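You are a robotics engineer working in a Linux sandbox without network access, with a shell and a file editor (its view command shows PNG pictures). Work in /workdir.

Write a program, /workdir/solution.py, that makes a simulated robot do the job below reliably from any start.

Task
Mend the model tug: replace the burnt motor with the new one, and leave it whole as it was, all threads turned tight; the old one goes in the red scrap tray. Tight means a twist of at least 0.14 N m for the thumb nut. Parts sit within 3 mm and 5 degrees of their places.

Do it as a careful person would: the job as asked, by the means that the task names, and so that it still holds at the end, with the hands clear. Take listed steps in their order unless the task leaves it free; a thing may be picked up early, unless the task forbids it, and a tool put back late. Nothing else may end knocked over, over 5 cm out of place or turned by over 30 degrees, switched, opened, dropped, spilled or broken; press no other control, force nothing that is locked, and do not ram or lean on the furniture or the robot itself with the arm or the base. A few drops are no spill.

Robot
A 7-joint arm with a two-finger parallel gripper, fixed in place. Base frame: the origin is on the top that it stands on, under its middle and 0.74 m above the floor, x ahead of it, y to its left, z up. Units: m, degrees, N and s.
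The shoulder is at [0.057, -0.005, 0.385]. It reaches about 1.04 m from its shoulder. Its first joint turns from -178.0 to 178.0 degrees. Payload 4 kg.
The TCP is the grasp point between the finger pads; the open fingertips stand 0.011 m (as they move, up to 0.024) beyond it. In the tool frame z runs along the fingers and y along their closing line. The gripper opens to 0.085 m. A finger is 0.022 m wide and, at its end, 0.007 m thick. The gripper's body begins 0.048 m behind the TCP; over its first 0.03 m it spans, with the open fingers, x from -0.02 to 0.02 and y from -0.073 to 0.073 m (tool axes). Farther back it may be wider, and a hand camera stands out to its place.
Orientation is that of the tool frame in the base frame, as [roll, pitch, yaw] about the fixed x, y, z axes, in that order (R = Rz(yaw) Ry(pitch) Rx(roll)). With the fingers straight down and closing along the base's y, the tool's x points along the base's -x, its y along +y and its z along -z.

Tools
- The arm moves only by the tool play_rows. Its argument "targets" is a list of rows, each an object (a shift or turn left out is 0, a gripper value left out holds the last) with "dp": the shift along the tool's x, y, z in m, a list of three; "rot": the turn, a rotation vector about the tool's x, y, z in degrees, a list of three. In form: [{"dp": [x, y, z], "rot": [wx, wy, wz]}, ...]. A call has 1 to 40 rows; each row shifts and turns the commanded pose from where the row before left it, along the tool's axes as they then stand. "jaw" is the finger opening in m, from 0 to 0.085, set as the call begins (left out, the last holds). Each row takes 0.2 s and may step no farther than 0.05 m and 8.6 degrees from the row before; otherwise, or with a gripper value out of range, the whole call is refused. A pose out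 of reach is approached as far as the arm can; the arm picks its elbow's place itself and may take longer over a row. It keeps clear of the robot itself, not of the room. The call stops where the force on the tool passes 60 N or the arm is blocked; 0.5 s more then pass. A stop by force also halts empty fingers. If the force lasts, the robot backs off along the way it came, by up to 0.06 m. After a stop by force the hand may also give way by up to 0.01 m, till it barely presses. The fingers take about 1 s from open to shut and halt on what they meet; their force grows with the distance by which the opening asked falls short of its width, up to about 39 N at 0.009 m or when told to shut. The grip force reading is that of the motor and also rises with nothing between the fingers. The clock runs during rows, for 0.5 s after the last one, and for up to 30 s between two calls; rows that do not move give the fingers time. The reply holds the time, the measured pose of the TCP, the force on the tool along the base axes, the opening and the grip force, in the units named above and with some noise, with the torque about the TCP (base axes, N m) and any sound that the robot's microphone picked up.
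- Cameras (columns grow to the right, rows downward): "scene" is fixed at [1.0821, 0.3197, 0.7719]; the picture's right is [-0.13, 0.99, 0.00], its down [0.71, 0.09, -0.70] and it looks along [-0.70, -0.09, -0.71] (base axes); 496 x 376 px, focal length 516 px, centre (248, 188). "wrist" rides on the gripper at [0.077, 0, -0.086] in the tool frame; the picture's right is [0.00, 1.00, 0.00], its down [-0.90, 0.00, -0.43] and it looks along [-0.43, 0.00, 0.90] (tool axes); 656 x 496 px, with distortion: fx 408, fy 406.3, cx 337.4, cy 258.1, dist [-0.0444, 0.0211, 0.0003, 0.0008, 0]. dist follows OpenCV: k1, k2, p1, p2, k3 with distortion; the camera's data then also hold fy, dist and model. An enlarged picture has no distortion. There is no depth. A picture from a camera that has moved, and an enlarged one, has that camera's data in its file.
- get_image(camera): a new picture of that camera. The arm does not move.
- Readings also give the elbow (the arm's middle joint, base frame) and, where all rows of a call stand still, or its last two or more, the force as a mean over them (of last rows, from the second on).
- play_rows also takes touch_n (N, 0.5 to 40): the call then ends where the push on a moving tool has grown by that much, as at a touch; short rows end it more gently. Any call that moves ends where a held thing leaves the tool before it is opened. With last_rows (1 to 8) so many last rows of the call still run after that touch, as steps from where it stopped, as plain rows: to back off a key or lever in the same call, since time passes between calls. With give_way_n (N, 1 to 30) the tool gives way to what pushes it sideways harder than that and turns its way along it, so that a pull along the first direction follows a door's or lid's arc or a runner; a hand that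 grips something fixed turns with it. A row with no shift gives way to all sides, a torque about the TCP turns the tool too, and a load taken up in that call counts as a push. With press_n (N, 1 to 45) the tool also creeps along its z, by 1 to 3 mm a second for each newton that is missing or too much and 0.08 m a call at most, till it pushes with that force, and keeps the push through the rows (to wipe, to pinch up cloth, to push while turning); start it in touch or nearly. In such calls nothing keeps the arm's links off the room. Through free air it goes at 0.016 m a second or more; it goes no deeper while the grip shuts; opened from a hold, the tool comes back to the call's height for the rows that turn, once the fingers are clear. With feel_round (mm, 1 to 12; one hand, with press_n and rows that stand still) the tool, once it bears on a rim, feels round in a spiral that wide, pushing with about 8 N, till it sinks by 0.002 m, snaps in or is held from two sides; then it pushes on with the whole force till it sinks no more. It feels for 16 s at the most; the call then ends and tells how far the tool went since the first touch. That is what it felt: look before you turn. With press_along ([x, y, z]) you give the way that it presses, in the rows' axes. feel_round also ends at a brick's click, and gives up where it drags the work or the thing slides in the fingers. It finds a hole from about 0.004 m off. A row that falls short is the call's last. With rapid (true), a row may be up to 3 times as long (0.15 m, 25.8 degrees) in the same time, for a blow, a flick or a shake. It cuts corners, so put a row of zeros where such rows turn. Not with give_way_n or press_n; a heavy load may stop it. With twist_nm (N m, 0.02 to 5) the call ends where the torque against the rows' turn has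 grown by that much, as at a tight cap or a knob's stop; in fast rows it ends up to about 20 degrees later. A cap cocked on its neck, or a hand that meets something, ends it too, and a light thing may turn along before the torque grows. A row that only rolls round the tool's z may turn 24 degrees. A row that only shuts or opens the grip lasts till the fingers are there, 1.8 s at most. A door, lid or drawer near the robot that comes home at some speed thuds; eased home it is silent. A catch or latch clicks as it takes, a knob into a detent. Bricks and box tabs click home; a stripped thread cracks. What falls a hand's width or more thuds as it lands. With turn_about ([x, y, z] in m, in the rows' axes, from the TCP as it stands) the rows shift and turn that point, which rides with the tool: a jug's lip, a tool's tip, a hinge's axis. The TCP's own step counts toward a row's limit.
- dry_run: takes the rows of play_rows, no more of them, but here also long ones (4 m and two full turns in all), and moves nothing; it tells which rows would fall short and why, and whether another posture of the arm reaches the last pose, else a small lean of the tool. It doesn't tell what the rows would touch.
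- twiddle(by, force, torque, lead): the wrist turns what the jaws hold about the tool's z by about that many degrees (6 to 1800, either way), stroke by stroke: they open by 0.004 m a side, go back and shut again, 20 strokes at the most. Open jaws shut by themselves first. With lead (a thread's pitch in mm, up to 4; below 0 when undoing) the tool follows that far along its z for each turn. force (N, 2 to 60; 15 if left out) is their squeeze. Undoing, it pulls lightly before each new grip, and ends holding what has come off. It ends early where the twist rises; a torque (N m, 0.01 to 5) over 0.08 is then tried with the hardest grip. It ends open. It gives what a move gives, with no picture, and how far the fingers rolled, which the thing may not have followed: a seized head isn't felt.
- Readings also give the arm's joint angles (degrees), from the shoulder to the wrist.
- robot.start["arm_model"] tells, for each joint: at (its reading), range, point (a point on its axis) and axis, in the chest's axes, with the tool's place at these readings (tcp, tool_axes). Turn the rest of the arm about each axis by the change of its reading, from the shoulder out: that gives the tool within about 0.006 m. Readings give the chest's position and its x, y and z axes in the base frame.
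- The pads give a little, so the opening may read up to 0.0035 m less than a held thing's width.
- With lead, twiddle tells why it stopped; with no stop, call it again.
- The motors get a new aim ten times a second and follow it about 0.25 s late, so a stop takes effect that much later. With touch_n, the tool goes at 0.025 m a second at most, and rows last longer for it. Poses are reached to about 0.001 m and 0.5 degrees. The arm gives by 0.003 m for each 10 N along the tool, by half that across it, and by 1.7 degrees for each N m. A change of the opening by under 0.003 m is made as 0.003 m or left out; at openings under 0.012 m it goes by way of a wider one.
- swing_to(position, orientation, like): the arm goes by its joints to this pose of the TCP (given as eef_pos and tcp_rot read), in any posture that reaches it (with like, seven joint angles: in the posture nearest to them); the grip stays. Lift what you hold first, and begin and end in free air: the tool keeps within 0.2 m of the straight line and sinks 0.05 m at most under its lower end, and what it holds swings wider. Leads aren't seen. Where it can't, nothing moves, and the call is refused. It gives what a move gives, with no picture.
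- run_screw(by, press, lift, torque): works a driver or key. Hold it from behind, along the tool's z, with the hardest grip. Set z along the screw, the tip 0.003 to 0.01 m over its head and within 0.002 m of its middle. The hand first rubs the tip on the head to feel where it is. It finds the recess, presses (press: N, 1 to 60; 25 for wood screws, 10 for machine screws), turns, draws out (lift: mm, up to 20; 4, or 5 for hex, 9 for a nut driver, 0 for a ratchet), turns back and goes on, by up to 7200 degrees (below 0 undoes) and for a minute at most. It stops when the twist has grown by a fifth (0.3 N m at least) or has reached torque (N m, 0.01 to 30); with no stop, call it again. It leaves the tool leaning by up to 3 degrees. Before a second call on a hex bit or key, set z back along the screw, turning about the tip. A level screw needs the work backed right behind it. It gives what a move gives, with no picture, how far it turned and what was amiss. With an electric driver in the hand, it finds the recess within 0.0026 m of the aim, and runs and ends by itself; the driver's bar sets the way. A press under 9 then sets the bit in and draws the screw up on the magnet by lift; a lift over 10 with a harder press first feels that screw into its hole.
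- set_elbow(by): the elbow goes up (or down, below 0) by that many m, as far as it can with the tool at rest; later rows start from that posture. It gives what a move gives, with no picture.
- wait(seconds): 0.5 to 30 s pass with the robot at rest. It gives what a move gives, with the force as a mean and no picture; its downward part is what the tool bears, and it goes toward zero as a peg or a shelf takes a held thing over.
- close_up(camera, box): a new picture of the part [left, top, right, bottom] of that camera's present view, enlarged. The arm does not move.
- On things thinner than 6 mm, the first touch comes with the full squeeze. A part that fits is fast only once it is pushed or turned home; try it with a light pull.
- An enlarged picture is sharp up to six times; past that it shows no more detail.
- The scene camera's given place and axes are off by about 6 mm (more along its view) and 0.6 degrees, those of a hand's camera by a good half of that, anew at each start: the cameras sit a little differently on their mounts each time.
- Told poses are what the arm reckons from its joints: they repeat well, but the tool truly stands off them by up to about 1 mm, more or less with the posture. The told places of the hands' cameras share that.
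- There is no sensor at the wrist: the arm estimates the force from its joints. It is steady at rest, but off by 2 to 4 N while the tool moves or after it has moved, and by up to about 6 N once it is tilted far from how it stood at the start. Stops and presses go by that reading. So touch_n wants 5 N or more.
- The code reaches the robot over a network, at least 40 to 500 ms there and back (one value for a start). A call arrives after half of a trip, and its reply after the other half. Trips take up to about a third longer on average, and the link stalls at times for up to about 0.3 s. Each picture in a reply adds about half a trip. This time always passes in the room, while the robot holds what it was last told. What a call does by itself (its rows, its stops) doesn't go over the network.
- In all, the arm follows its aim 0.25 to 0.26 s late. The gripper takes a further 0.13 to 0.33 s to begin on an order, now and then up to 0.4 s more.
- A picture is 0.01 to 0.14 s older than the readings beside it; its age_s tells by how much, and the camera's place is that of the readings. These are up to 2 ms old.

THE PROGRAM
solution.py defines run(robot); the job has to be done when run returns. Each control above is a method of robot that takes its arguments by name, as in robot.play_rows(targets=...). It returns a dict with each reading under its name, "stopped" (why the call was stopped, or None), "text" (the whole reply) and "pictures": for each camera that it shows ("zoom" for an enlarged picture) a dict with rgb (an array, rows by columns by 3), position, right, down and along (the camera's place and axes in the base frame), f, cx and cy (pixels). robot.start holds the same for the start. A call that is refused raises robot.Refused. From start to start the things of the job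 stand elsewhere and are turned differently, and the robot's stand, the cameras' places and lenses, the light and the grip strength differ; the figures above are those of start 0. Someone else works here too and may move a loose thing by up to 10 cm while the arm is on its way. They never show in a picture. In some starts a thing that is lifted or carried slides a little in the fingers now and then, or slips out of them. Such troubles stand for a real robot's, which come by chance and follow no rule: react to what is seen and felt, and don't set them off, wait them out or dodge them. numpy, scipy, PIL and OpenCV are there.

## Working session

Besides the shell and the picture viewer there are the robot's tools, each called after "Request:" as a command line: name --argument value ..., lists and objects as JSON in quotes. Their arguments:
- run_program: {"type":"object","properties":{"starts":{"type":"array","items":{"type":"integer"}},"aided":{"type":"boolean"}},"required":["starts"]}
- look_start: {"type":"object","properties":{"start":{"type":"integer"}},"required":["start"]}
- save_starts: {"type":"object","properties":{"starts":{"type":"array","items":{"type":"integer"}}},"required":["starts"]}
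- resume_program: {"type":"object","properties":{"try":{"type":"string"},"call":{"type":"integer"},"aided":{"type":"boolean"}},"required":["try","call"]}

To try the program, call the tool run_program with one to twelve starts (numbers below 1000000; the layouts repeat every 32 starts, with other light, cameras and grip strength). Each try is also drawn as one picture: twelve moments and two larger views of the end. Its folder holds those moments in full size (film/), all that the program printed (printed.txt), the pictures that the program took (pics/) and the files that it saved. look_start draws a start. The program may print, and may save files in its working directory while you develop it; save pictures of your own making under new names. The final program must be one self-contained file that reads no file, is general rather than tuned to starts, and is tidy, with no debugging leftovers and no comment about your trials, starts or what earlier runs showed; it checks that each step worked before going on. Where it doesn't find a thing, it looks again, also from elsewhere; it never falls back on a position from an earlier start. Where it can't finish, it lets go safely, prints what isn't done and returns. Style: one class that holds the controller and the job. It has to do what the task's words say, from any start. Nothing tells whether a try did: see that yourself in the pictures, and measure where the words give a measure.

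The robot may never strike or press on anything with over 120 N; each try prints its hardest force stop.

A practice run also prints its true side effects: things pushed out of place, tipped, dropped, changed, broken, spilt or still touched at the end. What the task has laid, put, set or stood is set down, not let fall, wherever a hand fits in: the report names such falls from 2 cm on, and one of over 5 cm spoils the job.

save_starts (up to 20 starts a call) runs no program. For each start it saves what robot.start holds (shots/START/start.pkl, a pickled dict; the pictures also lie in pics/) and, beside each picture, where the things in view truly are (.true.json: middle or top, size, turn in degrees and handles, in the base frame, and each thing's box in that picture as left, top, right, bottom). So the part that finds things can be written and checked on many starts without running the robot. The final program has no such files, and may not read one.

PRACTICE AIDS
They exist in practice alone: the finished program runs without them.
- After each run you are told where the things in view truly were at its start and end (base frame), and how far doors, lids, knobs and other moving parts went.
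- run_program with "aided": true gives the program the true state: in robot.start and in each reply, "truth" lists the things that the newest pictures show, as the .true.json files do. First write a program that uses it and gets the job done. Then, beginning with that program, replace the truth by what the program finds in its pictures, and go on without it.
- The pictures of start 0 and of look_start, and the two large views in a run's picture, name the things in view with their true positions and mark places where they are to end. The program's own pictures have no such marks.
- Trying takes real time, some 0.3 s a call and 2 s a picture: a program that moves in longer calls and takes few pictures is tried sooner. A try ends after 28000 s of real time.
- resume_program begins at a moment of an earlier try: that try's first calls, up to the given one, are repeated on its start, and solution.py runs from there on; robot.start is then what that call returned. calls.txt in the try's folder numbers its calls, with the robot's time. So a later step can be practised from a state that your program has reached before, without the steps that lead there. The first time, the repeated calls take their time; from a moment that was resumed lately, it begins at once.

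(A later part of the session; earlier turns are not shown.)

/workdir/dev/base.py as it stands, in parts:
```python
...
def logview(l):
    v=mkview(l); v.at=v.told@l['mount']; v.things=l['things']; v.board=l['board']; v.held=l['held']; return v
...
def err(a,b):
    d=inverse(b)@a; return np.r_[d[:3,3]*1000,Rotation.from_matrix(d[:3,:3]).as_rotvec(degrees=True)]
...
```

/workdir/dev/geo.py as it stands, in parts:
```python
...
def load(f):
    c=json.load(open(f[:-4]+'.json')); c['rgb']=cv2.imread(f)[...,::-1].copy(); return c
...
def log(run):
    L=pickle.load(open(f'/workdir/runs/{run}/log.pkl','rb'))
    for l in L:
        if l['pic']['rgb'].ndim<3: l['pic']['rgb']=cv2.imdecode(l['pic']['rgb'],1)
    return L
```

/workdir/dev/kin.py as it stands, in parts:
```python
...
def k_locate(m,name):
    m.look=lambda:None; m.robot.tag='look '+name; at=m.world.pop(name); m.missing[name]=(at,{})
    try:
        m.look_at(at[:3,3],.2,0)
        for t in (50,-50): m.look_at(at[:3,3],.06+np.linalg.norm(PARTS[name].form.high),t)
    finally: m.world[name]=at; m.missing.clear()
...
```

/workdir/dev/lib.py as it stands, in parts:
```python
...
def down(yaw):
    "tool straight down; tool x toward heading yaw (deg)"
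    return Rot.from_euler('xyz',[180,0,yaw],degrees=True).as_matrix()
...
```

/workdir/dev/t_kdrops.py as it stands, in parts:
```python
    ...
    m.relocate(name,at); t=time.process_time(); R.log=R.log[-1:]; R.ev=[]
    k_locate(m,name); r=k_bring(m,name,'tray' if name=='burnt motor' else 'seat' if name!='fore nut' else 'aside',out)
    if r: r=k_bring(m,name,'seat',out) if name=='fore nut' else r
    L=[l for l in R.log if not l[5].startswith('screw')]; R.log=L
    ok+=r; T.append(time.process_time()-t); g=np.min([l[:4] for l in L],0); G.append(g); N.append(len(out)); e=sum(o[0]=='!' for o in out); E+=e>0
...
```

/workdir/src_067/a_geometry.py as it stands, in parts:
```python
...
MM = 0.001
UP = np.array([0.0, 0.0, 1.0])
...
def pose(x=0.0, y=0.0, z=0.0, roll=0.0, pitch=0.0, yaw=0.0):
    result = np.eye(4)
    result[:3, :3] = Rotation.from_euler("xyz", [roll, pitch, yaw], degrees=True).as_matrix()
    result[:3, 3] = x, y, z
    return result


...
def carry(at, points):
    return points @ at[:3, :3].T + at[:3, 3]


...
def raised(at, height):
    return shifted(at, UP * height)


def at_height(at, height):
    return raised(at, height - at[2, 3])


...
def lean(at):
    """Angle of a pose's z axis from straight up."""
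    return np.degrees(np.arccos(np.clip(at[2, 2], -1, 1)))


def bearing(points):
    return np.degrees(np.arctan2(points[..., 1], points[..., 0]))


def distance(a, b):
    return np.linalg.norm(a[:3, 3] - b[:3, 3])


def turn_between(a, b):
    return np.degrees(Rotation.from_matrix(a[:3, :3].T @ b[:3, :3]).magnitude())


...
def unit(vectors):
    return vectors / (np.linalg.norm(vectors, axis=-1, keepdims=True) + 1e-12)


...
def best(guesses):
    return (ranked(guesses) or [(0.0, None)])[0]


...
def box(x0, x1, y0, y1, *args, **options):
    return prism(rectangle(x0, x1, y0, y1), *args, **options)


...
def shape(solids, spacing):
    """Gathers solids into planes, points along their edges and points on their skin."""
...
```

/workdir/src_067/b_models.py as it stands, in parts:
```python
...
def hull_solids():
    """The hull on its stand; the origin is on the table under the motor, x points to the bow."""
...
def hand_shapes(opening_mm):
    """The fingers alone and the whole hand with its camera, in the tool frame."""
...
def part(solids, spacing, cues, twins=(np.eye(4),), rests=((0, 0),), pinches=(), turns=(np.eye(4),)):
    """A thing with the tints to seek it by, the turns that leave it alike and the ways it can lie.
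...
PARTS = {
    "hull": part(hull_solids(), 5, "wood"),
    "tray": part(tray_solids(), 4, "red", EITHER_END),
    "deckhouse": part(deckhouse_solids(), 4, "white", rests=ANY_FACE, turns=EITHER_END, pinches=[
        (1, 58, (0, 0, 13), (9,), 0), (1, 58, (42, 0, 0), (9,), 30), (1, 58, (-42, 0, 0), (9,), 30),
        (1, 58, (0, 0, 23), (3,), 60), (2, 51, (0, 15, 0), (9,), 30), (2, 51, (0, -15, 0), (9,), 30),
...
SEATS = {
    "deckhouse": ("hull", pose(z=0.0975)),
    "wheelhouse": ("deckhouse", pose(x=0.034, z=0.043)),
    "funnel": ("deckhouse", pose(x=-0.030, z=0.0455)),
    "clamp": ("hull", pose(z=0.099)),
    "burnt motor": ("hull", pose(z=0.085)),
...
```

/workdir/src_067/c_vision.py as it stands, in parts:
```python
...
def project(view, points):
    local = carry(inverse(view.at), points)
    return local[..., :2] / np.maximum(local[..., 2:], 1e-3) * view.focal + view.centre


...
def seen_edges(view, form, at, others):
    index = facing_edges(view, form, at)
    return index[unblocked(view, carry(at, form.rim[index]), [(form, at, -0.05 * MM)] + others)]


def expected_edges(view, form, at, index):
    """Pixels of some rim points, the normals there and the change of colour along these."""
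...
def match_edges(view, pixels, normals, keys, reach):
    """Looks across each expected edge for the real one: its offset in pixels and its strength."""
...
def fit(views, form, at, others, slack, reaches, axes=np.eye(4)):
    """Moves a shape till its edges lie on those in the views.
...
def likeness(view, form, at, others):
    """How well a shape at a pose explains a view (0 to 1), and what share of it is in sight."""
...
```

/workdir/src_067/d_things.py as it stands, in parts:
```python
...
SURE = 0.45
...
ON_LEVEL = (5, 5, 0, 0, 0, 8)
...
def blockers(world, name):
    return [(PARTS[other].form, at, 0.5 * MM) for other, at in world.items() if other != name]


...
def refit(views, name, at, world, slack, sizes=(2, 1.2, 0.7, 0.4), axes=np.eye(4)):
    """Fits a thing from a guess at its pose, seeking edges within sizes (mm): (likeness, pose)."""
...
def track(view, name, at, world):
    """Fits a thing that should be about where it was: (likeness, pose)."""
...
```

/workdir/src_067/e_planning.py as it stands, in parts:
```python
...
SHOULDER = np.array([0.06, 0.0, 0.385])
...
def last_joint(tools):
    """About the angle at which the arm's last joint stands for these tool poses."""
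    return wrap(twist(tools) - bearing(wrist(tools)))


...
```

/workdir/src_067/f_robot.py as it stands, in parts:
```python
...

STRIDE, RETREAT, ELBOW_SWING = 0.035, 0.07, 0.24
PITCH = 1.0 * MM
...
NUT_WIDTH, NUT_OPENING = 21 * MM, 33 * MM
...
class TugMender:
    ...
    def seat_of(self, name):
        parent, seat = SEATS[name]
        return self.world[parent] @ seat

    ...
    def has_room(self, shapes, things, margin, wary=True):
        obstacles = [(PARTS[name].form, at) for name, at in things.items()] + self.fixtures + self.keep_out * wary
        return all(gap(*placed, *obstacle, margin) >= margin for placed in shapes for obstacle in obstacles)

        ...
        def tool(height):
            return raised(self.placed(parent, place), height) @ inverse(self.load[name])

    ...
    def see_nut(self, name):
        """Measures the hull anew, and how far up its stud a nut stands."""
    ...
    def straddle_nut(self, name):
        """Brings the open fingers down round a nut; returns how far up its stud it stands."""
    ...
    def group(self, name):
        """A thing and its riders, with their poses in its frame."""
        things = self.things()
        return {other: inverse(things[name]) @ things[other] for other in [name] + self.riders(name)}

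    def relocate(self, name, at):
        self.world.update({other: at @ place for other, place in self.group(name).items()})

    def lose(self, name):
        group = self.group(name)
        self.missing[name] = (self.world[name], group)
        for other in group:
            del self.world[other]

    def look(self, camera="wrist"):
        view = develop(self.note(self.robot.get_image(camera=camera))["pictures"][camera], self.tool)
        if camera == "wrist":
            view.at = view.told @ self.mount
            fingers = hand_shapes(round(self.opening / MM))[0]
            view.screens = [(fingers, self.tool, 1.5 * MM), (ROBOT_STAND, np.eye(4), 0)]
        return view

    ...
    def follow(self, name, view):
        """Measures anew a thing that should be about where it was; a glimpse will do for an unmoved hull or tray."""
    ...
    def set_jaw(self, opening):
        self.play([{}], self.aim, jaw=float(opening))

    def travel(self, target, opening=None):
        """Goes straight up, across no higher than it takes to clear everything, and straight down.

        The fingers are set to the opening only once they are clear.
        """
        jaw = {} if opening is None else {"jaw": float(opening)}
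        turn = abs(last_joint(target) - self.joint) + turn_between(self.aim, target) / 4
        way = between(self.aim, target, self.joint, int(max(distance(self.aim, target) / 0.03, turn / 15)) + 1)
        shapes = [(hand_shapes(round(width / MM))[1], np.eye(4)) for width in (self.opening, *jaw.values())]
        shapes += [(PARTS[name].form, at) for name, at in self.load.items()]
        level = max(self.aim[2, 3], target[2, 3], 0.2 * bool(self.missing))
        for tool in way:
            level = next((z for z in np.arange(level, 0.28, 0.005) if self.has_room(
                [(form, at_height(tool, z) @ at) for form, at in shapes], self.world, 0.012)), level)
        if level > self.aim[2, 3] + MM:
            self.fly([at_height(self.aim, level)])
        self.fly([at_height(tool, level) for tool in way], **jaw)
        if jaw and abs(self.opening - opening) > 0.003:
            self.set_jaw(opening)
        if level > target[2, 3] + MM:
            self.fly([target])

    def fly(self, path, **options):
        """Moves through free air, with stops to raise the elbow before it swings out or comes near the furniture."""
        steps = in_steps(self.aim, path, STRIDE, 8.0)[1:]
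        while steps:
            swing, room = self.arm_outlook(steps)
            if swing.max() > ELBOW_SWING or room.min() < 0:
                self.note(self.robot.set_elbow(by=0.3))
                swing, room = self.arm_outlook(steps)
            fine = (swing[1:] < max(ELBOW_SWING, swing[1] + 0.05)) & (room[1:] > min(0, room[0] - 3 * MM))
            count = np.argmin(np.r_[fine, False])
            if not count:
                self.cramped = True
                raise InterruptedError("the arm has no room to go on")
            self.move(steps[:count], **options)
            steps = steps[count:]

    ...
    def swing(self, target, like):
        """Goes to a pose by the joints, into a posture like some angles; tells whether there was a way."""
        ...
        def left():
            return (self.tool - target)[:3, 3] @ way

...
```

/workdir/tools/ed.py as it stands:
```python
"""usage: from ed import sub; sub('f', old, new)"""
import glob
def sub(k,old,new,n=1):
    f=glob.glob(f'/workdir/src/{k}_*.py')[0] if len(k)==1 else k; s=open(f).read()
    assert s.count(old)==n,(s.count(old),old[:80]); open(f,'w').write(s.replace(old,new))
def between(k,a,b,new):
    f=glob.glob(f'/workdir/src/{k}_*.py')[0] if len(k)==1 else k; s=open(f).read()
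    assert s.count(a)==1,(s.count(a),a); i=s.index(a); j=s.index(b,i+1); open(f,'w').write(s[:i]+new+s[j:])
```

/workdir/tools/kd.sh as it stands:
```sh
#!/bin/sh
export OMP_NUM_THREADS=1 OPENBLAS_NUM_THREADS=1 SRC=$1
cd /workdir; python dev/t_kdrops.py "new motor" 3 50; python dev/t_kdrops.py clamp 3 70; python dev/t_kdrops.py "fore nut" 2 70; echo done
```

```bash
cd /workdir && cat > dev/t_rail.py <<'E'
"""t_rail.py runs... : offsets of the rail's edges (mm, outward) when the hull is placed by bed, clamp and the other nut"""
import sys,glob,re; A=sys.argv[1:]; sys.argv=sys.argv[:1]
exec(open('/workdir/dev/base.py').read())
S=SEATS['clamp'][1]; HS=hull_solids(); rails=[s for s in HS if s.seen and s.faces[0][2]=='dark']; rest=[s for s in HS if not any(s is r for r in rails)]
core=shape(rest+[box(-50,50,-22,22,-3.95,3.95,'blue',at=S)],3); form=PARTS['hull'].form; rows=[]
for n,run in enumerate(A):
    L=geo.log(run); lines=open(f'/workdir/runs/{run}/detail.txt').read().split('\n')
    for a,b in zip(lines,lines[1:]):
        m=re.match(r'\s*[\d.]+ track #(\d+) hull',a); k=re.match(r'\s*[\d.]+ see_nut (\w+ nut)',b)
        if not(m and k): continue
        v=logview(L[int(m[1])]); W=v.things; others=[(PARTS[n].form,a,1*MM) for n,a in W.items() if n not in('hull','clamp')]
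        H=best((likeness(v,core,h,others)[0],h) for h in [fit([v],core,W['hull']@pose(x*MM),others,ON_LEVEL,(8,5,3,2,2)) for x in (-2,0,2)])[1]
        i=seen_edges(v,form,H,blockers(W,'hull')); i=i[abs(form.rim[i,2]-.0721)<.0021]; i=i[(abs(form.rim[i,0])>.062)|(abs(form.rim[i,1])>.03)]
        px,nn,keys=expected_edges(v,form,H,i); off,st=match_edges(v,px,nn,keys,5); P=carry(H,form.rim[i])
        outw=unit(np.cross(form.along[i],UP)); outw*=np.sign((outw*form.rim[i]*(.3,1,0)).sum(1))[:,None]
        g=((project(v,P+MM*outw@H[:3,:3].T)-px)*nn).sum(1)
        side=((form.left[i]+form.right[i])*outw).sum(1)
        rows+=[(n,*form.rim[j]/MM,s,o/gg,w,gg) for j,s,o,gg,w in zip(i,side,off,g,st)]
pickle.dump(np.array(rows),open('/tmp/rail_%s.pkl'%A[0],'wb'))
E
export OMP_NUM_THREADS=1 OPENBLAS_NUM_THREADS=1
(python dev/t_rail.py 068_start1040 068_start1038 066_start11 066_start17 066_start2 > /tmp/o1 2>&1 &  python dev/t_rail.py 066_start22 066_start27 066_start30 066_start31 066_start5 > /tmp/o2 2>&1; wait); cat /tmp/o1 /tmp/o2
python - <<'E'
import pickle,numpy as np
a=pickle.load(open('/tmp/rail_068_start1040.pkl','rb')); b=pickle.load(open('/tmp/rail_066_start22.pkl','rb')); b[:,0]+=5; R=np.r_[a,b]; R=R[R[:,6]>.5]
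for side,nm in((1,'outer'),(-1,'inner')):
  for sy in (1,-1):
    print(nm,'port' if sy>0 else 'stbd')
    for lo,hi in zip([-146,-135,-110,-60,-15,30,55,80,100,120,132],[-135,-110,-60,-15,30,55,80,100,120,132,146]):
        s=R[(R[:,4]*side>0)&(R[:,2]*sy>0)&(R[:,1]>=lo)&(R[:,1]<hi)]
        if len(s): print('  x %4d..%4d n %4d med %5.2f  per run'%(lo,hi,len(s),np.median(s[:,5])),' '.join('%5.1f'%np.median(s[s[:,0]==k,5]) if (s[:,0]==k).sum()>5 else '    .' for k in range(10)))
E
```

```text
outer port
  x -146..-135 n  790 med  0.04  per run   0.2   0.1  -0.2  -0.0   0.1   0.1  -0.2   0.2   0.2  -0.3
  x -135..-110 n 1193 med -0.02  per run   0.1   0.0  -0.5  -0.1   0.2  -0.3  -0.1   0.1  -0.0  -0.2
  x -110.. -60 n 2304 med -0.06  per run  -0.1  -0.1  -0.7  -0.4   0.4  -0.1   0.1  -0.0  -0.2  -0.2
  x  -60.. -15 n 2719 med -0.02  per run  -0.0  -0.2  -0.1  -0.2   0.1   0.2  -0.0  -0.0   0.1  -0.1
  x  -15..  30 n 2526 med -0.04  per run  -0.2  -0.3  -0.1  -0.0   0.0   0.2  -0.2  -0.1   0.1  -0.0
  x   30..  55 n 1038 med -0.07  per run  -0.2  -0.6  -0.3  -0.1   0.1   0.3   0.1  -0.6   0.0   0.0
  x   55..  80 n  916 med -0.10  per run  -0.2  -0.7  -0.3  -0.1   0.0   0.4   0.1  -0.6   0.0   0.3
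  x   80.. 100 n  481 med -0.21  per run  -0.7  -0.7  -0.3   0.0   0.1   0.4  -0.0  -1.0   0.1  -0.1
  x  100.. 120 n  709 med -0.41  per run  -0.5  -0.7  -0.4   0.0   0.0  -0.4   0.2  -0.9   0.1  -0.8
  x  120.. 132 n  469 med -0.02  per run  -0.0  -0.4   0.3   0.2   0.1   0.3   0.3  -0.7   0.2  -0.1
  x  132.. 146 n  637 med -0.16  per run  -1.0  -0.5   0.2  -0.0  -0.1   0.6  -0.0  -0.8  -0.1   0.7
outer stbd
  x -146..-135 n  779 med -0.01  per run   0.0  -0.1   0.0   0.2   0.0  -0.0  -0.2   0.1   0.4  -0.2
  x -135..-110 n 1159 med  0.02  per run  -0.0   0.0   0.1   0.5  -0.2   0.2  -0.1   0.0   0.6  -0.0
  x -110.. -60 n 1993 med -0.00  per run  -0.1   0.1  -0.0   0.2  -0.3   0.1  -0.3  -0.0   0.1  -0.0
  x  -60.. -15 n 1953 med  0.10  per run   0.0   0.5   0.2   0.2  -0.2   0.1   0.0   0.1   0.1   0.1
  x  -15..  30 n 2129 med  0.19  per run   0.0   0.2   0.4   0.2   0.3   0.1   0.2   0.3   0.1   0.2
  x   30..  55 n 1506 med  0.08  per run  -0.2   0.1   0.5   0.1   0.1  -0.0   0.0   0.3  -0.0  -0.1
  x   55..  80 n 1549 med  0.01  per run  -0.2   0.2   0.4   0.1  -0.3  -0.2  -0.1   0.3  -0.1  -0.3
  x   80.. 100 n  998 med  0.08  per run  -0.5   0.5   0.5   0.3   0.2  -0.0  -0.1   0.3  -0.1  -0.1
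  x  100.. 120 n  994 med  0.15  per run  -0.5   0.5   0.5   0.3   0.1   0.2  -0.1   0.4  -0.2  -0.1
  x  120.. 132 n  576 med  0.16  per run  -0.5   0.8   0.7   0.2   0.6   0.2   0.0   0.5  -0.2  -0.3
  x  132.. 146 n  685 med  0.01  per run  -0.7   0.8   0.8   0.0   0.4   0.0  -0.2   0.4  -0.4  -0.7
inner port
  x -110.. -60 n 1116 med -0.14  per run  -0.2  -0.0  -0.5  -0.3  -0.1   0.0   0.4   0.1  -0.3  -0.5
  x  -60.. -15 n 1278 med  0.03  per run   0.1  -0.0  -0.3  -0.1   0.5   0.4   0.7  -0.0   0.0   0.2
  x  -15..  30 n 1296 med  0.21  per run   0.3  -0.2  -0.2   0.1   0.7   0.6   0.6  -0.2   0.3   0.4
  x   30..  55 n  465 med  0.27  per run   0.3  -0.3   0.0   0.2   0.7   0.8   0.6  -0.4   0.4   0.8
  x   55..  80 n  448 med  0.04  per run   0.4  -0.3   0.1   0.3  -0.1   0.3   0.5  -0.4   0.5   0.6
  x   80.. 100 n  300 med  0.42  per run   0.4  -0.2   0.4   0.3   0.5   1.1   0.7  -0.5   0.6   1.2
  x  100.. 120 n  240 med  0.06  per run   0.1  -0.5   0.1   0.1   0.1   1.0   0.4  -0.8   0.4   0.9
  x  120.. 132 n   24 med  0.00  per run   0.1     .     .     .     .     .     .     .     .     .
  x  132.. 146 n   17 med  0.13  per run   0.1     .     .     .     .     .     .     .     .     .
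inner stbd
  x -135..-110 n  449 med -0.05  per run  -0.1  -0.3   0.1  -0.3  -0.0   0.3  -0.1   0.0  -0.0  -0.1
  x -110.. -60 n  766 med -0.04  per run  -0.2  -0.2   0.1  -0.3  -0.1   0.2  -0.1   0.0  -0.0  -0.0
  x  -60.. -15 n 1099 med -0.02  per run  -0.1   0.0   0.1  -0.1  -0.0  -0.0   0.0   0.1  -0.1  -0.0
  x  -15..  30 n 1233 med  0.10  per run  -0.0   0.2   0.2   0.1   0.2   0.2   0.1   0.1   0.0   0.1
  x   30..  55 n  560 med  0.05  per run  -0.2   0.3   0.3   0.2   0.3   0.2   0.0   0.1   0.0   0.0
  x   55..  80 n  556 med  0.17  per run  -0.1   0.3   0.3   0.3   0.4   0.2   0.0   0.1   0.0   0.1
  x   80.. 100 n   45 med  0.02  per run   0.5     .     .     .  -0.3     .  -0.3     .     .     .
  x  100.. 120 n   34 med  0.02  per run   0.5     .     .     .  -0.2     .  -0.5     .     .     .
  x  120.. 132 n   12 med  0.36  per run   0.5     .     .     .     .     .     .     .     .     .
  x  132.. 146 n    9 med  0.38  per run   0.7     .     .     .     .     .     .     .     .     .
```

```bash
cd /workdir && cat > dev/t_stud.py <<'E'
"""t_stud.py runs... : replays the see_nut views with several ways to place the hull"""
import sys,glob,re; A=sys.argv[1:]; sys.argv=sys.argv[:1]
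exec(open('/workdir/dev/base.py').read())
S=SEATS['clamp'][1]; HS=hull_solids(); rails=[s for s in HS if s.seen and s.faces[0][2]=='dark']; rest=[s for s in HS if not any(s is r for r in rails)]
PARTS['core']=part(rest+[box(-50,50,-22,22,-3.95,3.95,'blue',at=S)],4,'wood')
def move(W,H): return {n:H@inverse(W['hull'])@a if n in('hull','clamp','fore nut','aft nut','new motor','burnt motor') else a for n,a in W.items()}
def nut(v,name,H,W):
    W=move(W,H); seat=H@SEATS[name][1]
    s,at=best(refit([v],name,raised(seat,z*MM),W,(0.2,0.2,2,0,0,0)) for z in (0,2,4,6))
    return s,(at[2,3]-seat[2,3])/MM
def v_hull(v,W): return track(v,'hull',W['hull'],W)
def v_core(v,W): return track(v,'core',W['hull'],{n:a for n,a in W.items() if n not in('hull','clamp')})
def v_near(v,W): return refit([v],'hull',W['hull'],W,(1,1,0,0,0,2),(1.2,0.7,0.4))
out={}
for run in A:
    L=geo.log(run); lines=open(f'/workdir/runs/{run}/detail.txt').read().split('\n'); R=[]; rec=None
    for a,b in zip(lines,lines[1:]):
        m=re.match(r'\s*[\d.]+ track #(\d+) hull',a); k=re.match(r'\s*[\d.]+ see_nut (\w+ nut)',b)
        if not(m and k): continue
        v=logview(L[int(m[1])]); W=v.things; name=k[1]; row=[int(m[1]),name=='fore nut',v.tool[2,3]<0.15]
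        for f in (v_hull,v_core):
            s,H=f(v,W); row+=[s,*err(H,v.board)[[0,1,5]],*nut(v,name,H,W)]
        R.append(row)
    R=np.array(R,float); out[run]=R
    print(run,len(R),*['| %s %.2f nut min %.2f med %.2f step x %.2f y %.2f max %.1f'%(n,R[:,i].min(),R[:,i+4].min(),np.median(R[:,i+4]),*np.diff(R[:,i+1:i+3],axis=0).std(0),abs(np.diff(R[:,i+1:i+3],axis=0)).max()) for n,i in(('hull',3),('core',9))],flush=True)
    for i in (8,14): print('     ',' '.join('%4.1f'%h for h in R[:,i]))
pickle.dump(out,open('/tmp/stud_%s.pkl'%A[0],'wb'))
E
export OMP_NUM_THREADS=1 OPENBLAS_NUM_THREADS=1
(python dev/t_stud.py 068_start1040 068_start1038 066_start11 066_start17 066_start2 041_start258 041_start271 > /tmp/o1 2>&1 &  python dev/t_stud.py 066_start22 066_start27 066_start30 066_start31 066_start5 041_start278 041_start279 > /tmp/o2 2>&1; wait); cat /tmp/o1 /tmp/o2
```

```text
068_start1040 44 | hull 0.56 nut min 0.39 med 0.77 step x 1.22 y 0.39 max 4.1 | core 0.54 nut min 0.62 med 0.77 step x 0.37 y 0.44 max 1.6
      -0.5  0.2  1.0  1.8  0.9  4.7  0.4  3.4  2.9  3.5  4.4  3.5  7.4  4.7 -0.3 -0.7  0.6  1.4  2.2  3.0  3.8  4.9  4.9  6.0  5.2  4.1  3.1  2.3  1.4  5.1  5.9  5.0  4.1  3.2  2.1  1.2  0.5  0.1 -0.1  0.5  0.9  0.4 -0.4 -0.2
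      -0.5 -1.0  0.1  0.8  0.5  0.9  0.4  1.2  1.8  2.8  3.6  3.2  3.7  4.4  0.5 -0.3  0.5  1.5  2.5  3.2  4.0  4.9  6.1  5.0  4.6  3.7  2.8  2.1  1.1  5.7  5.4  4.9  4.2  3.3  2.4  1.6  0.6  0.2  0.9  0.3  0.2 -2.0 -0.5 -0.9
068_start1038 38 | hull 0.63 nut min 0.62 med 0.78 step x 0.32 y 0.35 max 1.1 | core 0.69 nut min 0.65 med 0.79 step x 0.37 y 0.38 max 1.1
      -0.6 -0.5  0.4  1.3  2.2  3.2  3.9  4.7 -0.4 -0.5  0.6  1.5  2.5  3.3  3.9  5.1  5.5  5.6  5.0  4.2  3.2  2.2  1.5  0.6  5.8  5.8  5.1  4.1  3.3  2.3  1.5  0.5 -0.0  0.0 -0.2 -0.0 -0.4 -0.4
      -0.2 -0.3  0.5  1.3  2.1  3.0  3.8  4.6 -0.8 -0.1  0.7  1.6  2.6  3.4  4.1  5.1  5.7  6.2  5.5  4.6  3.6  2.7  1.8  1.0  5.9  6.0  5.4  4.5  3.7  2.7  1.8  0.9 -0.2  0.1 -0.1  0.4  0.3 -0.4
066_start11 38 | hull 0.54 nut min 0.56 med 0.76 step x 0.64 y 0.39 max 1.7 | core 0.64 nut min 0.51 med 0.75 step x 0.62 y 0.39 max 2.1
       0.0 -0.5  0.5  1.6  2.4  3.3  4.2  4.9 -0.6  0.1  1.0  1.9  2.9  3.8  4.6  5.4  5.4  5.7  5.0  4.2  3.3  2.3  1.4  0.7  5.9  5.7  5.2  4.1  3.3  2.4  1.5  0.7  0.2  0.0  0.3 -0.6 -0.2 -0.2
      -0.2 -0.3 -0.1  1.3  2.2  3.1  4.0  4.8 -0.0  0.1  0.9  1.8  2.7  3.7  4.4  5.3  4.6  6.6  5.3  4.4  3.5  2.5  1.8  0.9  4.6  6.7  5.7  4.7  3.8  2.8  2.0  1.2 -0.1  1.1 -1.4  4.5 -1.1  0.6
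066_start17 38 | hull 0.64 nut min 0.59 med 0.76 step x 0.25 y 0.26 max 0.6 | core 0.63 nut min 0.58 med 0.76 step x 0.27 y 0.24 max 0.6
      -0.1 -0.3  0.5  1.4  2.4  3.2  4.1  4.9  0.1 -0.3  0.6  1.5  2.5  3.3  4.2  4.7  5.9  5.7  5.1  4.1  3.3  2.4  1.6  0.7  5.9  5.8  5.0  4.1  3.4  2.4  1.5  0.6  0.3 -0.1  0.4  0.2 -0.1 -0.2
      -0.1 -0.1  0.2  1.1  2.0  2.8  3.9  4.6  0.3 -0.2  0.6  1.6  2.6  3.5  4.3  5.0  6.3  5.6  4.9  4.1  3.2  2.3  1.4  0.4  5.9  6.1  5.3  4.4  3.7  2.7  1.9  1.0 -0.2  0.2  0.3  0.3  0.4 -0.4
066_start2 39 | hull 0.64 nut min 0.38 med 0.79 step x 0.21 y 0.41 max 2.2 | core 0.62 nut min 0.34 med 0.77 step x 0.18 y 1.70 max 8.3
       1.3 -0.3  0.1  0.8  1.5  2.3  3.2  4.2  4.9 -0.5  0.3  1.2  2.1  2.9  3.6  4.3  5.2  5.6  5.9  5.3  4.2  3.4  2.6  1.4  0.7  5.7  5.8  4.8  4.1  3.1  2.3  1.4  0.7  0.3 -0.2 -0.2  0.2 -0.4 -0.4
      -0.1 -0.5  0.3  0.7  1.4  2.2  3.1  3.9  4.9 -0.3  0.0  0.9  1.7  2.6  3.4  4.3  5.0  6.1  5.0  4.1  3.3  2.5  1.5  0.4 -0.4  6.6  4.9  3.9  3.1  2.2  1.4  0.4 -0.4  1.2 -1.2  7.2  3.5  0.3 -0.7
041_start258 38 | hull 0.59 nut min 0.58 med 0.77 step x 0.56 y 0.43 max 2.2 | core 0.55 nut min 0.58 med 0.74 step x 0.46 y 0.43 max 2.0
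      -0.1 -0.5  1.0  1.7  2.4  3.2  4.1  5.0 -0.2  0.1  0.9  1.8  2.7  3.8  4.5  5.4  5.8  6.7  5.2  4.4  3.5  2.3  1.7  0.9  8.9  5.2  5.0  4.1  3.3  2.6  1.4  0.6  0.3  0.0  0.3  0.4 -1.1 -0.6
      -0.1 -0.5  0.2  1.0  1.9  2.7  3.6  4.5  0.8  0.3  0.9  1.8  2.7  3.6  4.4  5.3  4.7  8.5  4.5  3.6  2.6  1.4  0.9 -0.1  4.7  6.3  4.9  4.1  3.0  2.3  1.1  0.5 -0.7  0.8  0.3  0.8 -2.3  0.4
041_start271 38 | hull 0.64 nut min 0.64 med 0.79 step x 0.21 y 0.37 max 1.1 | core 0.70 nut min 0.32 med 0.78 step x 0.85 y 0.38 max 3.6
      -0.4 -0.2  0.9  1.6  2.5  3.5  4.1  5.1 -0.4  0.1  0.8  1.8  2.7  3.4  4.3  5.1  5.6  6.0  5.1  4.3  3.4  2.4  1.5  0.6  5.9  6.0  5.0  4.3  3.5  2.3  1.4  0.7  0.2  0.0  0.1  0.3 -0.4 -0.4
      -0.2 -0.1  0.5  1.4  2.2  3.1  3.9  4.9 -0.9 -0.0  0.7  1.7  2.4  3.3  4.3  5.1  5.7  5.7  5.6  4.8  3.9  2.9  2.0  1.2  5.8  6.2  5.6  4.9  3.9  3.0  2.0  1.3 -0.7  0.6 -0.7  0.5  0.1 -0.2
066_start22 38 | hull 0.57 nut min 0.61 med 0.77 step x 0.22 y 0.30 max 0.7 | core 0.65 nut min 0.59 med 0.76 step x 0.23 y 0.29 max 0.8
      -0.1 -0.1  0.6  1.6  2.4  3.3  4.2  5.0  0.3 -0.0  0.9  1.8  2.8  3.5  4.2  5.2  4.8  5.7  5.0  4.0  3.2  2.4  1.6  5.8  5.8  5.1  4.2  3.5  2.6  1.7  0.8  0.2 -0.0  0.7  0.8  0.2 -0.2 -0.3
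      -0.1 -0.0  0.5  1.3  2.1  3.2  4.0  4.9  0.3 -0.0  0.7  1.6  2.5  3.3  4.2  5.0  5.4  5.5  4.2  3.3  2.5  1.6  0.7  5.7  5.9  4.8  4.0  3.2  2.2  1.4  0.5  0.3  0.4  1.0  0.5 -1.3 -0.9 -0.0
066_start27 38 | hull 0.62 nut min 0.61 med 0.79 step x 0.47 y 0.58 max 2.0 | core 0.62 nut min 0.38 med 0.78 step x 0.36 y 0.91 max 2.9
      -0.2 -0.2  0.3  1.4  2.4  3.4  4.2  5.0 -0.7 -0.4  0.6  1.5  2.3  3.5  4.2  4.9  5.5  5.3  4.9  4.1  3.0  2.2  1.4  0.6  5.4  5.9  4.7  4.1  2.8  2.2  1.3  0.7  0.0 -0.2 -0.4  0.1 -0.8 -0.7
      -0.2  0.2  0.1  0.8  1.7  2.7  3.7  4.4 -1.0 -0.5  0.7  1.6  2.4  3.4  4.2  4.9  5.2  5.1  3.8  3.1  2.1  1.3  0.5 -0.3  6.9  5.3  4.0  3.3  2.1  1.4  0.6 -0.1  0.7 -0.3 -1.1  0.2 -1.0 -0.4
066_start30 38 | hull 0.65 nut min 0.64 med 0.79 step x 0.26 y 0.26 max 0.8 | core 0.69 nut min 0.64 med 0.79 step x 0.18 y 0.26 max 0.7
      -0.5  0.1  0.6  1.7  2.4  3.4  4.2  5.0 -0.0 -0.1  0.7  1.6  2.4  3.4  4.3  5.3  5.4  5.6  5.0  4.1  3.2  2.4  1.4  0.5  5.8  5.8  4.8  4.1  3.2  2.2  1.5  0.5  0.4  0.2 -0.0  0.1 -0.9 -0.6
      -0.3  0.1  0.4  1.4  2.0  2.9  3.9  4.7  0.2 -0.1  0.8  1.6  2.3  3.4  4.3  5.1  5.6  6.2  5.5  4.6  3.7  2.9  1.9  1.1  6.0  5.8  4.9  4.2  3.3  2.4  1.7  0.7  0.2  0.2 -0.2  0.4 -0.5 -0.6
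066_start31 38 | hull 0.62 nut min 0.60 med 0.78 step x 0.62 y 0.30 max 1.9 | core 0.64 nut min 0.60 med 0.78 step x 0.55 y 0.35 max 1.7
      -0.7 -0.6  0.6  1.4  2.2  3.0  4.0  4.9 -0.4 -0.6  0.6  1.4  2.4  3.2  4.0  4.6  5.3  6.2  5.4  4.5  3.6  2.7  1.7  0.9  5.7  5.9  5.2  4.5  3.6  2.6  1.8  1.1  0.0  0.6 -0.2  0.5 -0.3  0.2
      -0.3 -0.5  0.3  1.1  1.9  2.7  3.7  4.6 -0.7 -0.5  0.7  1.6  2.4  3.1  4.0  4.8  6.1  5.5  4.9  4.0  3.1  2.2  1.3  0.5  6.1  5.6  5.4  4.8  3.8  3.0  2.2  1.3 -0.4  0.4 -0.2  0.2  0.3 -0.3
066_start5 38 | hull 0.62 nut min 0.57 med 0.77 step x 0.42 y 0.25 max 1.0 | core 0.59 nut min 0.51 med 0.75 step x 0.80 y 0.37 max 3.2
      -0.6  0.0  0.8  1.7  2.4  3.2  4.0  5.0 -0.4 -0.1  0.8  1.8  2.3  3.4  4.1  4.9  5.4  7.2  5.2  4.1  3.4  2.3  1.4  0.7  5.4  6.0  4.9  4.1  2.9  2.1  1.4  0.2  0.3 -0.1 -0.6  0.4 -0.2 -0.4
      -0.3 -0.2  0.1  1.3  2.1  2.9  3.8  4.7  1.2  0.2  0.7  1.7  2.5  3.3  4.2  4.9  4.8  5.6  4.2  3.3  2.4  1.6  0.6 -0.2  5.0  6.1  4.2  3.4  2.2  1.3  0.8 -0.3 -0.6  1.0 -1.1  5.2  1.5  0.7
041_start278 38 | hull 0.63 nut min 0.58 med 0.78 step x 0.27 y 0.29 max 0.7 | core 0.67 nut min 0.60 med 0.77 step x 0.20 y 0.30 max 0.7
      -0.6  0.5  0.7  1.5  2.4  3.1  4.2  5.0 -0.3 -0.0  0.7  1.8  2.7  3.5  4.3  5.1  5.4  6.6  5.2  4.3  3.3  2.3  1.5  0.6  5.5  5.8  5.0  4.0  3.2  2.0  1.4  0.7  0.3 -0.2 -0.7  0.9 -0.4 -0.3
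      -0.2  0.1  0.3  1.2  2.2  2.8  4.0  4.8 -0.2 -0.2  0.7  1.7  2.6  3.4  4.2  5.0  4.9  6.3  5.2  4.4  3.4  2.4  1.6  0.8  5.3  6.2  5.3  4.2  3.4  2.4  1.6  0.9 -0.0  0.9 -1.2  0.8 -0.8  0.3
041_start279 38 | hull 0.65 nut min 0.55 med 0.78 step x 0.45 y 0.28 max 1.3 | core 0.68 nut min 0.43 med 0.76 step x 1.43 y 0.34 max 6.0
      -0.7  1.3  1.1  1.9  2.7  3.6  4.3  5.3 -0.1 -0.1  0.9  1.6  2.7  3.6  4.3  5.0  5.3  7.3  5.1  4.1  3.3  2.5  1.6  0.5  5.5  6.0  4.8  4.0  3.1  2.1  1.1  0.5  0.2 -0.1 -0.8  1.1 -0.2 -0.6
      -0.2  6.6  0.5  1.2  2.3  3.0  4.0  4.7 -0.8 -0.1  0.6  1.7  2.5  3.5  4.3  5.2  4.8  6.3  5.6  4.6  3.8  3.0  2.1  1.2  4.5  6.4  5.2  4.4  3.4  2.6  1.6  0.9 -1.2  1.0 -1.6  0.7  1.2  0.6
```

```bash
cd /workdir && cat > dev/t_stud.py <<'E'
"""t_stud.py runs... : replays the see_nut views; the hull's former pose competes with its new fit"""
import sys,glob,re; A=sys.argv[1:]; sys.argv=sys.argv[:1]
exec(open('/workdir/dev/base.py').read())
def move(W,H): return {n:H@inverse(W['hull'])@a if n in('hull','clamp','fore nut','aft nut','new motor','burnt motor') else a for n,a in W.items()}
def nut(v,name,H,W,sl):
    W=move(W,H); seat=H@SEATS[name][1]
    s,at=best(refit([v],name,raised(seat,z*MM),W,(sl,sl,2,0,0,0)) for z in (0,2,4,6))
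    return s,(at[2,3]-seat[2,3])/MM
for run in A:
    L=geo.log(run); lines=open(f'/workdir/runs/{run}/detail.txt').read().split('\n'); R=[]; last=(-9,None)
    for a,b in zip(lines,lines[1:]):
        m=re.match(r'\s*[\d.]+ track #(\d+) hull',a); k=re.match(r'\s*[\d.]+ see_nut (\w+ nut)',b)
        if not(m and k): continue
        i=int(m[1]); v=logview(L[i]); W=v.things; name=k[1]
        if last[0]==i-1: W=move(W,last[1])
        s,H=track(v,'hull',W['hull'],W); new=nut(v,name,H,W,.2); old=nut(v,name,W['hull'],W,.2)
        keep=old[0]>new[0]+.08; last=(i,W['hull'] if keep else H); R.append((*(old if keep else new),keep,new[0],old[0],distance(H,W['hull'])/MM,i))
    R=np.array(R,float); print(run,'min %.2f'%R[:,0].min(),'kept',['#%d new %.2f old %.2f d %.1f'%(r[6],*r[3:6]) for r in R if r[2]],flush=True)
    print('     ',' '.join('%4.1f'%h for h in R[:,1]))
E
export OMP_NUM_THREADS=1 OPENBLAS_NUM_THREADS=1
(python dev/t_stud.py 068_start1040 068_start1038 066_start11 066_start17 066_start2 041_start258 041_start271 > /tmp/o1 2>&1 &  python dev/t_stud.py 066_start22 066_start27 066_start30 066_start31 066_start5 041_start278 041_start279 > /tmp/o2 2>&1; wait); cat /tmp/o1 /tmp/o2
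```

```text
068_start1040 min 0.51 kept ['#17 new 0.50 old 0.60 d 0.4', '#18 new 0.43 old 0.63 d 0.6', '#23 new 0.39 old 0.77 d 3.9', '#33 new 0.43 old 0.52 d 0.4', '#38 new 0.47 old 0.75 d 3.7']
      -0.5  0.2  1.0  1.4  0.9  0.3  0.4  3.4  2.9  3.5  4.0  3.5  2.5  4.3 -0.3 -0.7  0.6  1.4  2.2  3.0  3.8  4.9  4.9  6.0  5.2  4.1  3.1  2.3  1.4  5.1  5.9  5.0  4.1  3.2  2.1  1.2  0.5  0.1 -0.1  0.5  0.9  0.4 -0.4 -0.2
068_start1038 min 0.62 kept []
      -0.6 -0.5  0.4  1.3  2.2  3.2  3.9  4.7 -0.4 -0.5  0.6  1.5  2.5  3.3  3.9  5.1  5.5  5.6  5.0  4.2  3.2  2.2  1.5  0.6  5.8  5.8  5.1  4.1  3.3  2.3  1.5  0.5 -0.0  0.0 -0.2 -0.0 -0.4 -0.4
066_start11 min 0.56 kept []
       0.0 -0.5  0.5  1.6  2.4  3.3  4.2  4.9 -0.6  0.1  1.0  1.9  2.9  3.8  4.6  5.4  5.4  5.7  5.0  4.2  3.3  2.3  1.4  0.7  5.9  5.7  5.2  4.1  3.3  2.4  1.5  0.7  0.2  0.0  0.3 -0.6 -0.2 -0.2
066_start17 min 0.59 kept []
      -0.1 -0.3  0.5  1.4  2.4  3.2  4.1  4.9  0.1 -0.3  0.6  1.5  2.5  3.3  4.2  4.7  5.9  5.7  5.1  4.1  3.3  2.4  1.6  0.7  5.9  5.8  5.0  4.1  3.4  2.4  1.5  0.6  0.3 -0.1  0.4  0.2 -0.1 -0.2
066_start2 min 0.66 kept ['#20 new 0.38 old 0.87 d 2.4']
      -0.5 -0.3  0.1  0.8  1.5  2.3  3.2  4.2  4.9 -0.5  0.3  1.2  2.1  2.9  3.6  4.3  5.2  5.6  5.9  5.3  4.2  3.4  2.6  1.4  0.7  5.7  5.8  4.8  4.1  3.1  2.3  1.4  0.7  0.3 -0.2 -0.2  0.2 -0.4 -0.4
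041_start258 min 0.58 kept []
      -0.1 -0.5  1.0  1.7  2.4  3.2  4.1  5.0 -0.2  0.1  0.9  1.8  2.7  3.8  4.5  5.4  5.8  6.7  5.2  4.4  3.5  2.3  1.7  0.9  8.9  5.2  5.0  4.1  3.3  2.6  1.4  0.6  0.3  0.0  0.3  0.4 -1.1 -0.6
041_start271 min 0.64 kept []
      -0.4 -0.2  0.9  1.6  2.5  3.5  4.1  5.1 -0.4  0.1  0.8  1.8  2.7  3.4  4.3  5.1  5.6  6.0  5.1  4.3  3.4  2.4  1.5  0.6  5.9  6.0  5.0  4.3  3.5  2.3  1.4  0.7  0.2  0.0  0.1  0.3 -0.4 -0.4
066_start22 min 0.61 kept []
      -0.1 -0.1  0.6  1.6  2.4  3.3  4.2  5.0  0.3 -0.0  0.9  1.8  2.8  3.5  4.2  5.2  4.8  5.7  5.0  4.0  3.2  2.4  1.6  5.8  5.8  5.1  4.2  3.5  2.6  1.7  0.8  0.2 -0.0  0.7  0.8  0.2 -0.2 -0.3
066_start27 min 0.61 kept []
      -0.2 -0.2  0.3  1.4  2.4  3.4  4.2  5.0 -0.7 -0.4  0.6  1.5  2.3  3.5  4.2  4.9  5.5  5.3  4.9  4.1  3.0  2.2  1.4  0.6  5.4  5.9  4.7  4.1  2.8  2.2  1.3  0.7  0.0 -0.2 -0.4  0.1 -0.8 -0.7
066_start30 min 0.64 kept []
      -0.5  0.1  0.6  1.7  2.4  3.4  4.2  5.0 -0.0 -0.1  0.7  1.6  2.4  3.4  4.3  5.3  5.4  5.6  5.0  4.1  3.2  2.4  1.4  0.5  5.8  5.8  4.8  4.1  3.2  2.2  1.5  0.5  0.4  0.2 -0.0  0.1 -0.9 -0.6
066_start31 min 0.60 kept []
      -0.7 -0.6  0.6  1.4  2.2  3.0  4.0  4.9 -0.4 -0.6  0.6  1.4  2.4  3.2  4.0  4.6  5.3  6.2  5.4  4.5  3.6  2.7  1.7  0.9  5.7  5.9  5.2  4.5  3.6  2.6  1.8  1.1  0.0  0.6 -0.2  0.5 -0.3  0.2
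066_start5 min 0.57 kept []
      -0.6  0.0  0.8  1.7  2.4  3.2  4.0  5.0 -0.4 -0.1  0.8  1.8  2.3  3.4  4.1  4.9  5.4  7.2  5.2  4.1  3.4  2.3  1.4  0.7  5.4  6.0  4.9  4.1  2.9  2.1  1.4  0.2  0.3 -0.1 -0.6  0.4 -0.2 -0.4
041_start278 min 0.58 kept []
      -0.6  0.5  0.7  1.5  2.4  3.1  4.2  5.0 -0.3 -0.0  0.7  1.8  2.7  3.5  4.3  5.1  5.4  6.6  5.2  4.3  3.3  2.3  1.5  0.6  5.5  5.8  5.0  4.0  3.2  2.0  1.4  0.7  0.3 -0.2 -0.7  0.9 -0.4 -0.3
041_start279 min 0.55 kept []
      -0.7  1.3  1.1  1.9  2.7  3.6  4.3  5.3 -0.1 -0.1  0.9  1.6  2.7  3.6  4.3  5.0  5.3  7.3  5.1  4.1  3.3  2.5  1.6  0.5  5.5  6.0  4.8  4.0  3.1  2.1  1.1  0.5  0.2 -0.1 -0.8  1.1 -0.2 -0.6
```

```bash
cd /workdir && PYTHONPATH=tools python - <<'E'
from ed import sub, between
between('f','    def see_nut(self, name):','    def straddle_nut(','''    def see_nut(self, name):
        """Measures the hull anew, and how far up its stud a nut stands.

        From close by the hull's fit can slip along its rail, so its former pose stays if that suits the nut far better.
        """
        def with_hull_at(hull):
            self.relocate("hull", hull)
            return best(refit([view], name, raised(self.seat_of(name), z * MM), self.world, (0.2, 0.2, 2, 0, 0, 0))
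                        for z in (0, 2, 4, 6))

        view, former = self.look(), self.world["hull"]
        self.follow("hull", view)
        latest = self.world["hull"]
        score, at = with_hull_at(former if with_hull_at(former)[0] > with_hull_at(latest)[0] + 0.08 else latest)
        if score < SURE - 0.05:
            self.lose(name)
            raise InterruptedError(f"the {name} is not on its stud")
        self.world[name] = at
        return at[2, 3] - self.seat_of(name)[2, 3]

''')
sub('f','''            self.set_jaw(NUT_OPENING)
            raise InterruptedError(f"the fingers did not close on the {name}")
''','''            self.set_jaw(NUT_OPENING)
            self.lose(name)
            raise InterruptedError(f"the fingers did not close on the {name}")
''')
sub('f','''                    elif distance(at, self.world[name]) > 2 * MM:
                        self.relocate(name, at)
''','''                    elif distance(at, self.world[name]) > 2 * MM:
                        self.relocate(name, at, but=found)
''')
sub('f','''    def relocate(self, name, at):
        self.world.update({other: at @ place for other, place in self.group(name).items()})
''','''    def relocate(self, name, at, but=None):
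        self.world.update({other: at @ place for other, place in self.group(name).items() if other != but})
''')
E
export OMP_NUM_THREADS=1 OPENBLAS_NUM_THREADS=1
cat > tools/kd2.sh <<'E'
#!/bin/sh
# kd2.sh src tag : offline drop statistics on two cores
export OMP_NUM_THREADS=1 OPENBLAS_NUM_THREADS=1 SRC=$1
cd /workdir
(python dev/t_kdrops.py "new motor" 3 50; python dev/t_kdrops.py clamp 3 70; python dev/t_kdrops.py funnel 4 40) > /tmp/kd_$2_a 2>&1 &
(python dev/t_kdrops.py "fore nut" 2 70; python dev/t_kdrops.py wheelhouse 4 30) > /tmp/kd_$2_b 2>&1
wait; grep -h "with errors" /tmp/kd_$2_a /tmp/kd_$2_b
E
chmod +x tools/kd2.sh; time tools/kd2.sh src_067 old
```

```text
new motor 49 of 50 with errors 0 moves 1.92 shelf<5: 0 leaf<5: 0 min [ 27.  18. 142. 368.] time [1.71 4.24 8.62]
clamp 67 of 70 with errors 1 moves 2.76 shelf<5: 0 leaf<5: 0 min [ 32.  43. 118. 415.] time [ 2.22  3.35 10.28]
funnel 40 of 40 with errors 0 moves 2.08 shelf<5: 0 leaf<5: 0 min [ 35.  25.  98. 321.] time [ 5.04 13.73 38.36]
fore nut 66 of 70 with errors 0 moves 2.23 shelf<5: 0 leaf<5: 0 min [ 31.  17. 149. 339.] time [ 2.08 16.42 33.26]
wheelhouse 30 of 30 with errors 0 moves 2.40 shelf<5: 0 leaf<5: 0 min [ 31.  34. 139. 336.] time [1.87 2.98 4.89]
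real	9m15.233s
user	16m51.668s
sys	0m31.925s
```

```bash
cd /workdir && PYTHONPATH=tools python - <<'E'
from ed import sub, between
between('f','    def travel(self, target, opening=None):','    def fly(self','''    def travel(self, target, opening=None):
        """Goes straight up, across no higher than it takes to clear everything, and straight down.

        A hand that leans comes down in stages on the way, as the wrist can't bend that far high up.
        The fingers are set to the opening only once they are clear.
        """
        def clear(tools, height):
            placed = [(form, at_height(tool, height) @ at) for tool in tools for form, at in shapes]
            return self.has_room(placed, self.world, 0.012)

        jaw = {} if opening is None else {"jaw": float(opening)}
        turn = abs(last_joint(target) - self.joint) + turn_between(self.aim, target) / 4
        way = between(self.aim, target, self.joint, int(max(distance(self.aim, target) / 0.03, turn / 15)) + 1)
        shapes = [(hand_shapes(round(width / MM))[1], np.eye(4)) for width in (self.opening, *jaw.values())]
        shapes += [(PARTS[name].form, at) for name, at in self.load.items()]
        floor = max(target[2, 3], 0.2 * bool(self.missing))
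        level, stage = max(self.aim[2, 3], floor), []
        for tool in way:
            level = next((z for z in np.arange(level, 0.28, 0.005) if clear([tool], z)), level)
        if level > self.aim[2, 3] + MM:
            self.fly([at_height(self.aim, level)])
        for index, tool in enumerate(way[:-1]):
            stage.append(at_height(tool, level))
            while lean(tool) < 165 and level - STAIR > floor and clear(way[index:], level - STAIR):
                level -= STAIR
            if level < stage[-1][2, 3] - MM:
                self.fly(stage, **jaw)
                self.fly([at_height(tool, level)])
                stage = []
        self.fly(stage + [at_height(way[-1], level)], **jaw)
        if jaw and abs(self.opening - opening) > 0.003:
            self.set_jaw(opening)
        if level > target[2, 3] + MM:
            self.fly([target])

''')
sub('f','STRIDE, RETREAT, ELBOW_SWING = 0.035, 0.07, 0.24','STRIDE, STAIR, RETREAT, ELBOW_SWING = 0.035, 0.04, 0.07, 0.24')
sub('/workdir/dev/t_kdrops.py',"    k_locate(m,name); r=","""    k_locate(m,name)
    if os.environ.get('HIGH'): m.swing(H@pose(z=float(os.environ['HIGH']),roll=180),[float(bearing(H[:3,3]-SHOULDER)),30,0,90,0,60,0])
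    r=""")
E
cat > tools/kd3.sh <<'E'
#!/bin/sh
# kd3.sh src tag : the same, beginning over the tug
export OMP_NUM_THREADS=1 OPENBLAS_NUM_THREADS=1 SRC=$1
cd /workdir
(HIGH=0.2 python dev/t_kdrops.py funnel 4 30; HIGH=0.39 python dev/t_kdrops.py "fore nut" 2 30; HIGH=0.39 python dev/t_kdrops.py "new motor" 3 30) > /tmp/kh_$2 2>&1
grep -h "with errors" /tmp/kh_$2
E
chmod +x tools/kd3.sh; (tools/kd3.sh src_067 old > /tmp/o1 & tools/kd3.sh src new > /tmp/o2; wait); cat /tmp/o1; echo; cat /tmp/o2
```

```text
funnel 30 of 30 with errors 0 moves 2.20 shelf<5: 0 leaf<5: 0 min [ 32.  25. 105. 320.] time [ 4.73 11.94 26.89]
fore nut 29 of 30 with errors 2 moves 2.60 shelf<5: 0 leaf<5: 0 min [ 36.  68. 141. 369.] time [ 1.97 12.55 34.14]
new motor 29 of 30 with errors 1 moves 2.10 shelf<5: 0 leaf<5: 0 min [ 46.  18. 149. 401.] time [2.37 5.34 8.59]

funnel 30 of 30 with errors 0 moves 2.20 shelf<5: 0 leaf<5: 0 min [ 40.  25. 105. 320.] time [ 4.73 11.53 26.6 ]
fore nut 29 of 30 with errors 0 moves 2.30 shelf<5: 0 leaf<5: 0 min [ 54.  68. 142. 358.] time [ 1.92 10.52 33.01]
new motor 29 of 30 with errors 1 moves 2.10 shelf<5: 0 leaf<5: 0 min [ 42.  18. 147. 401.] time [2.42 5.48 8.7 ]
```

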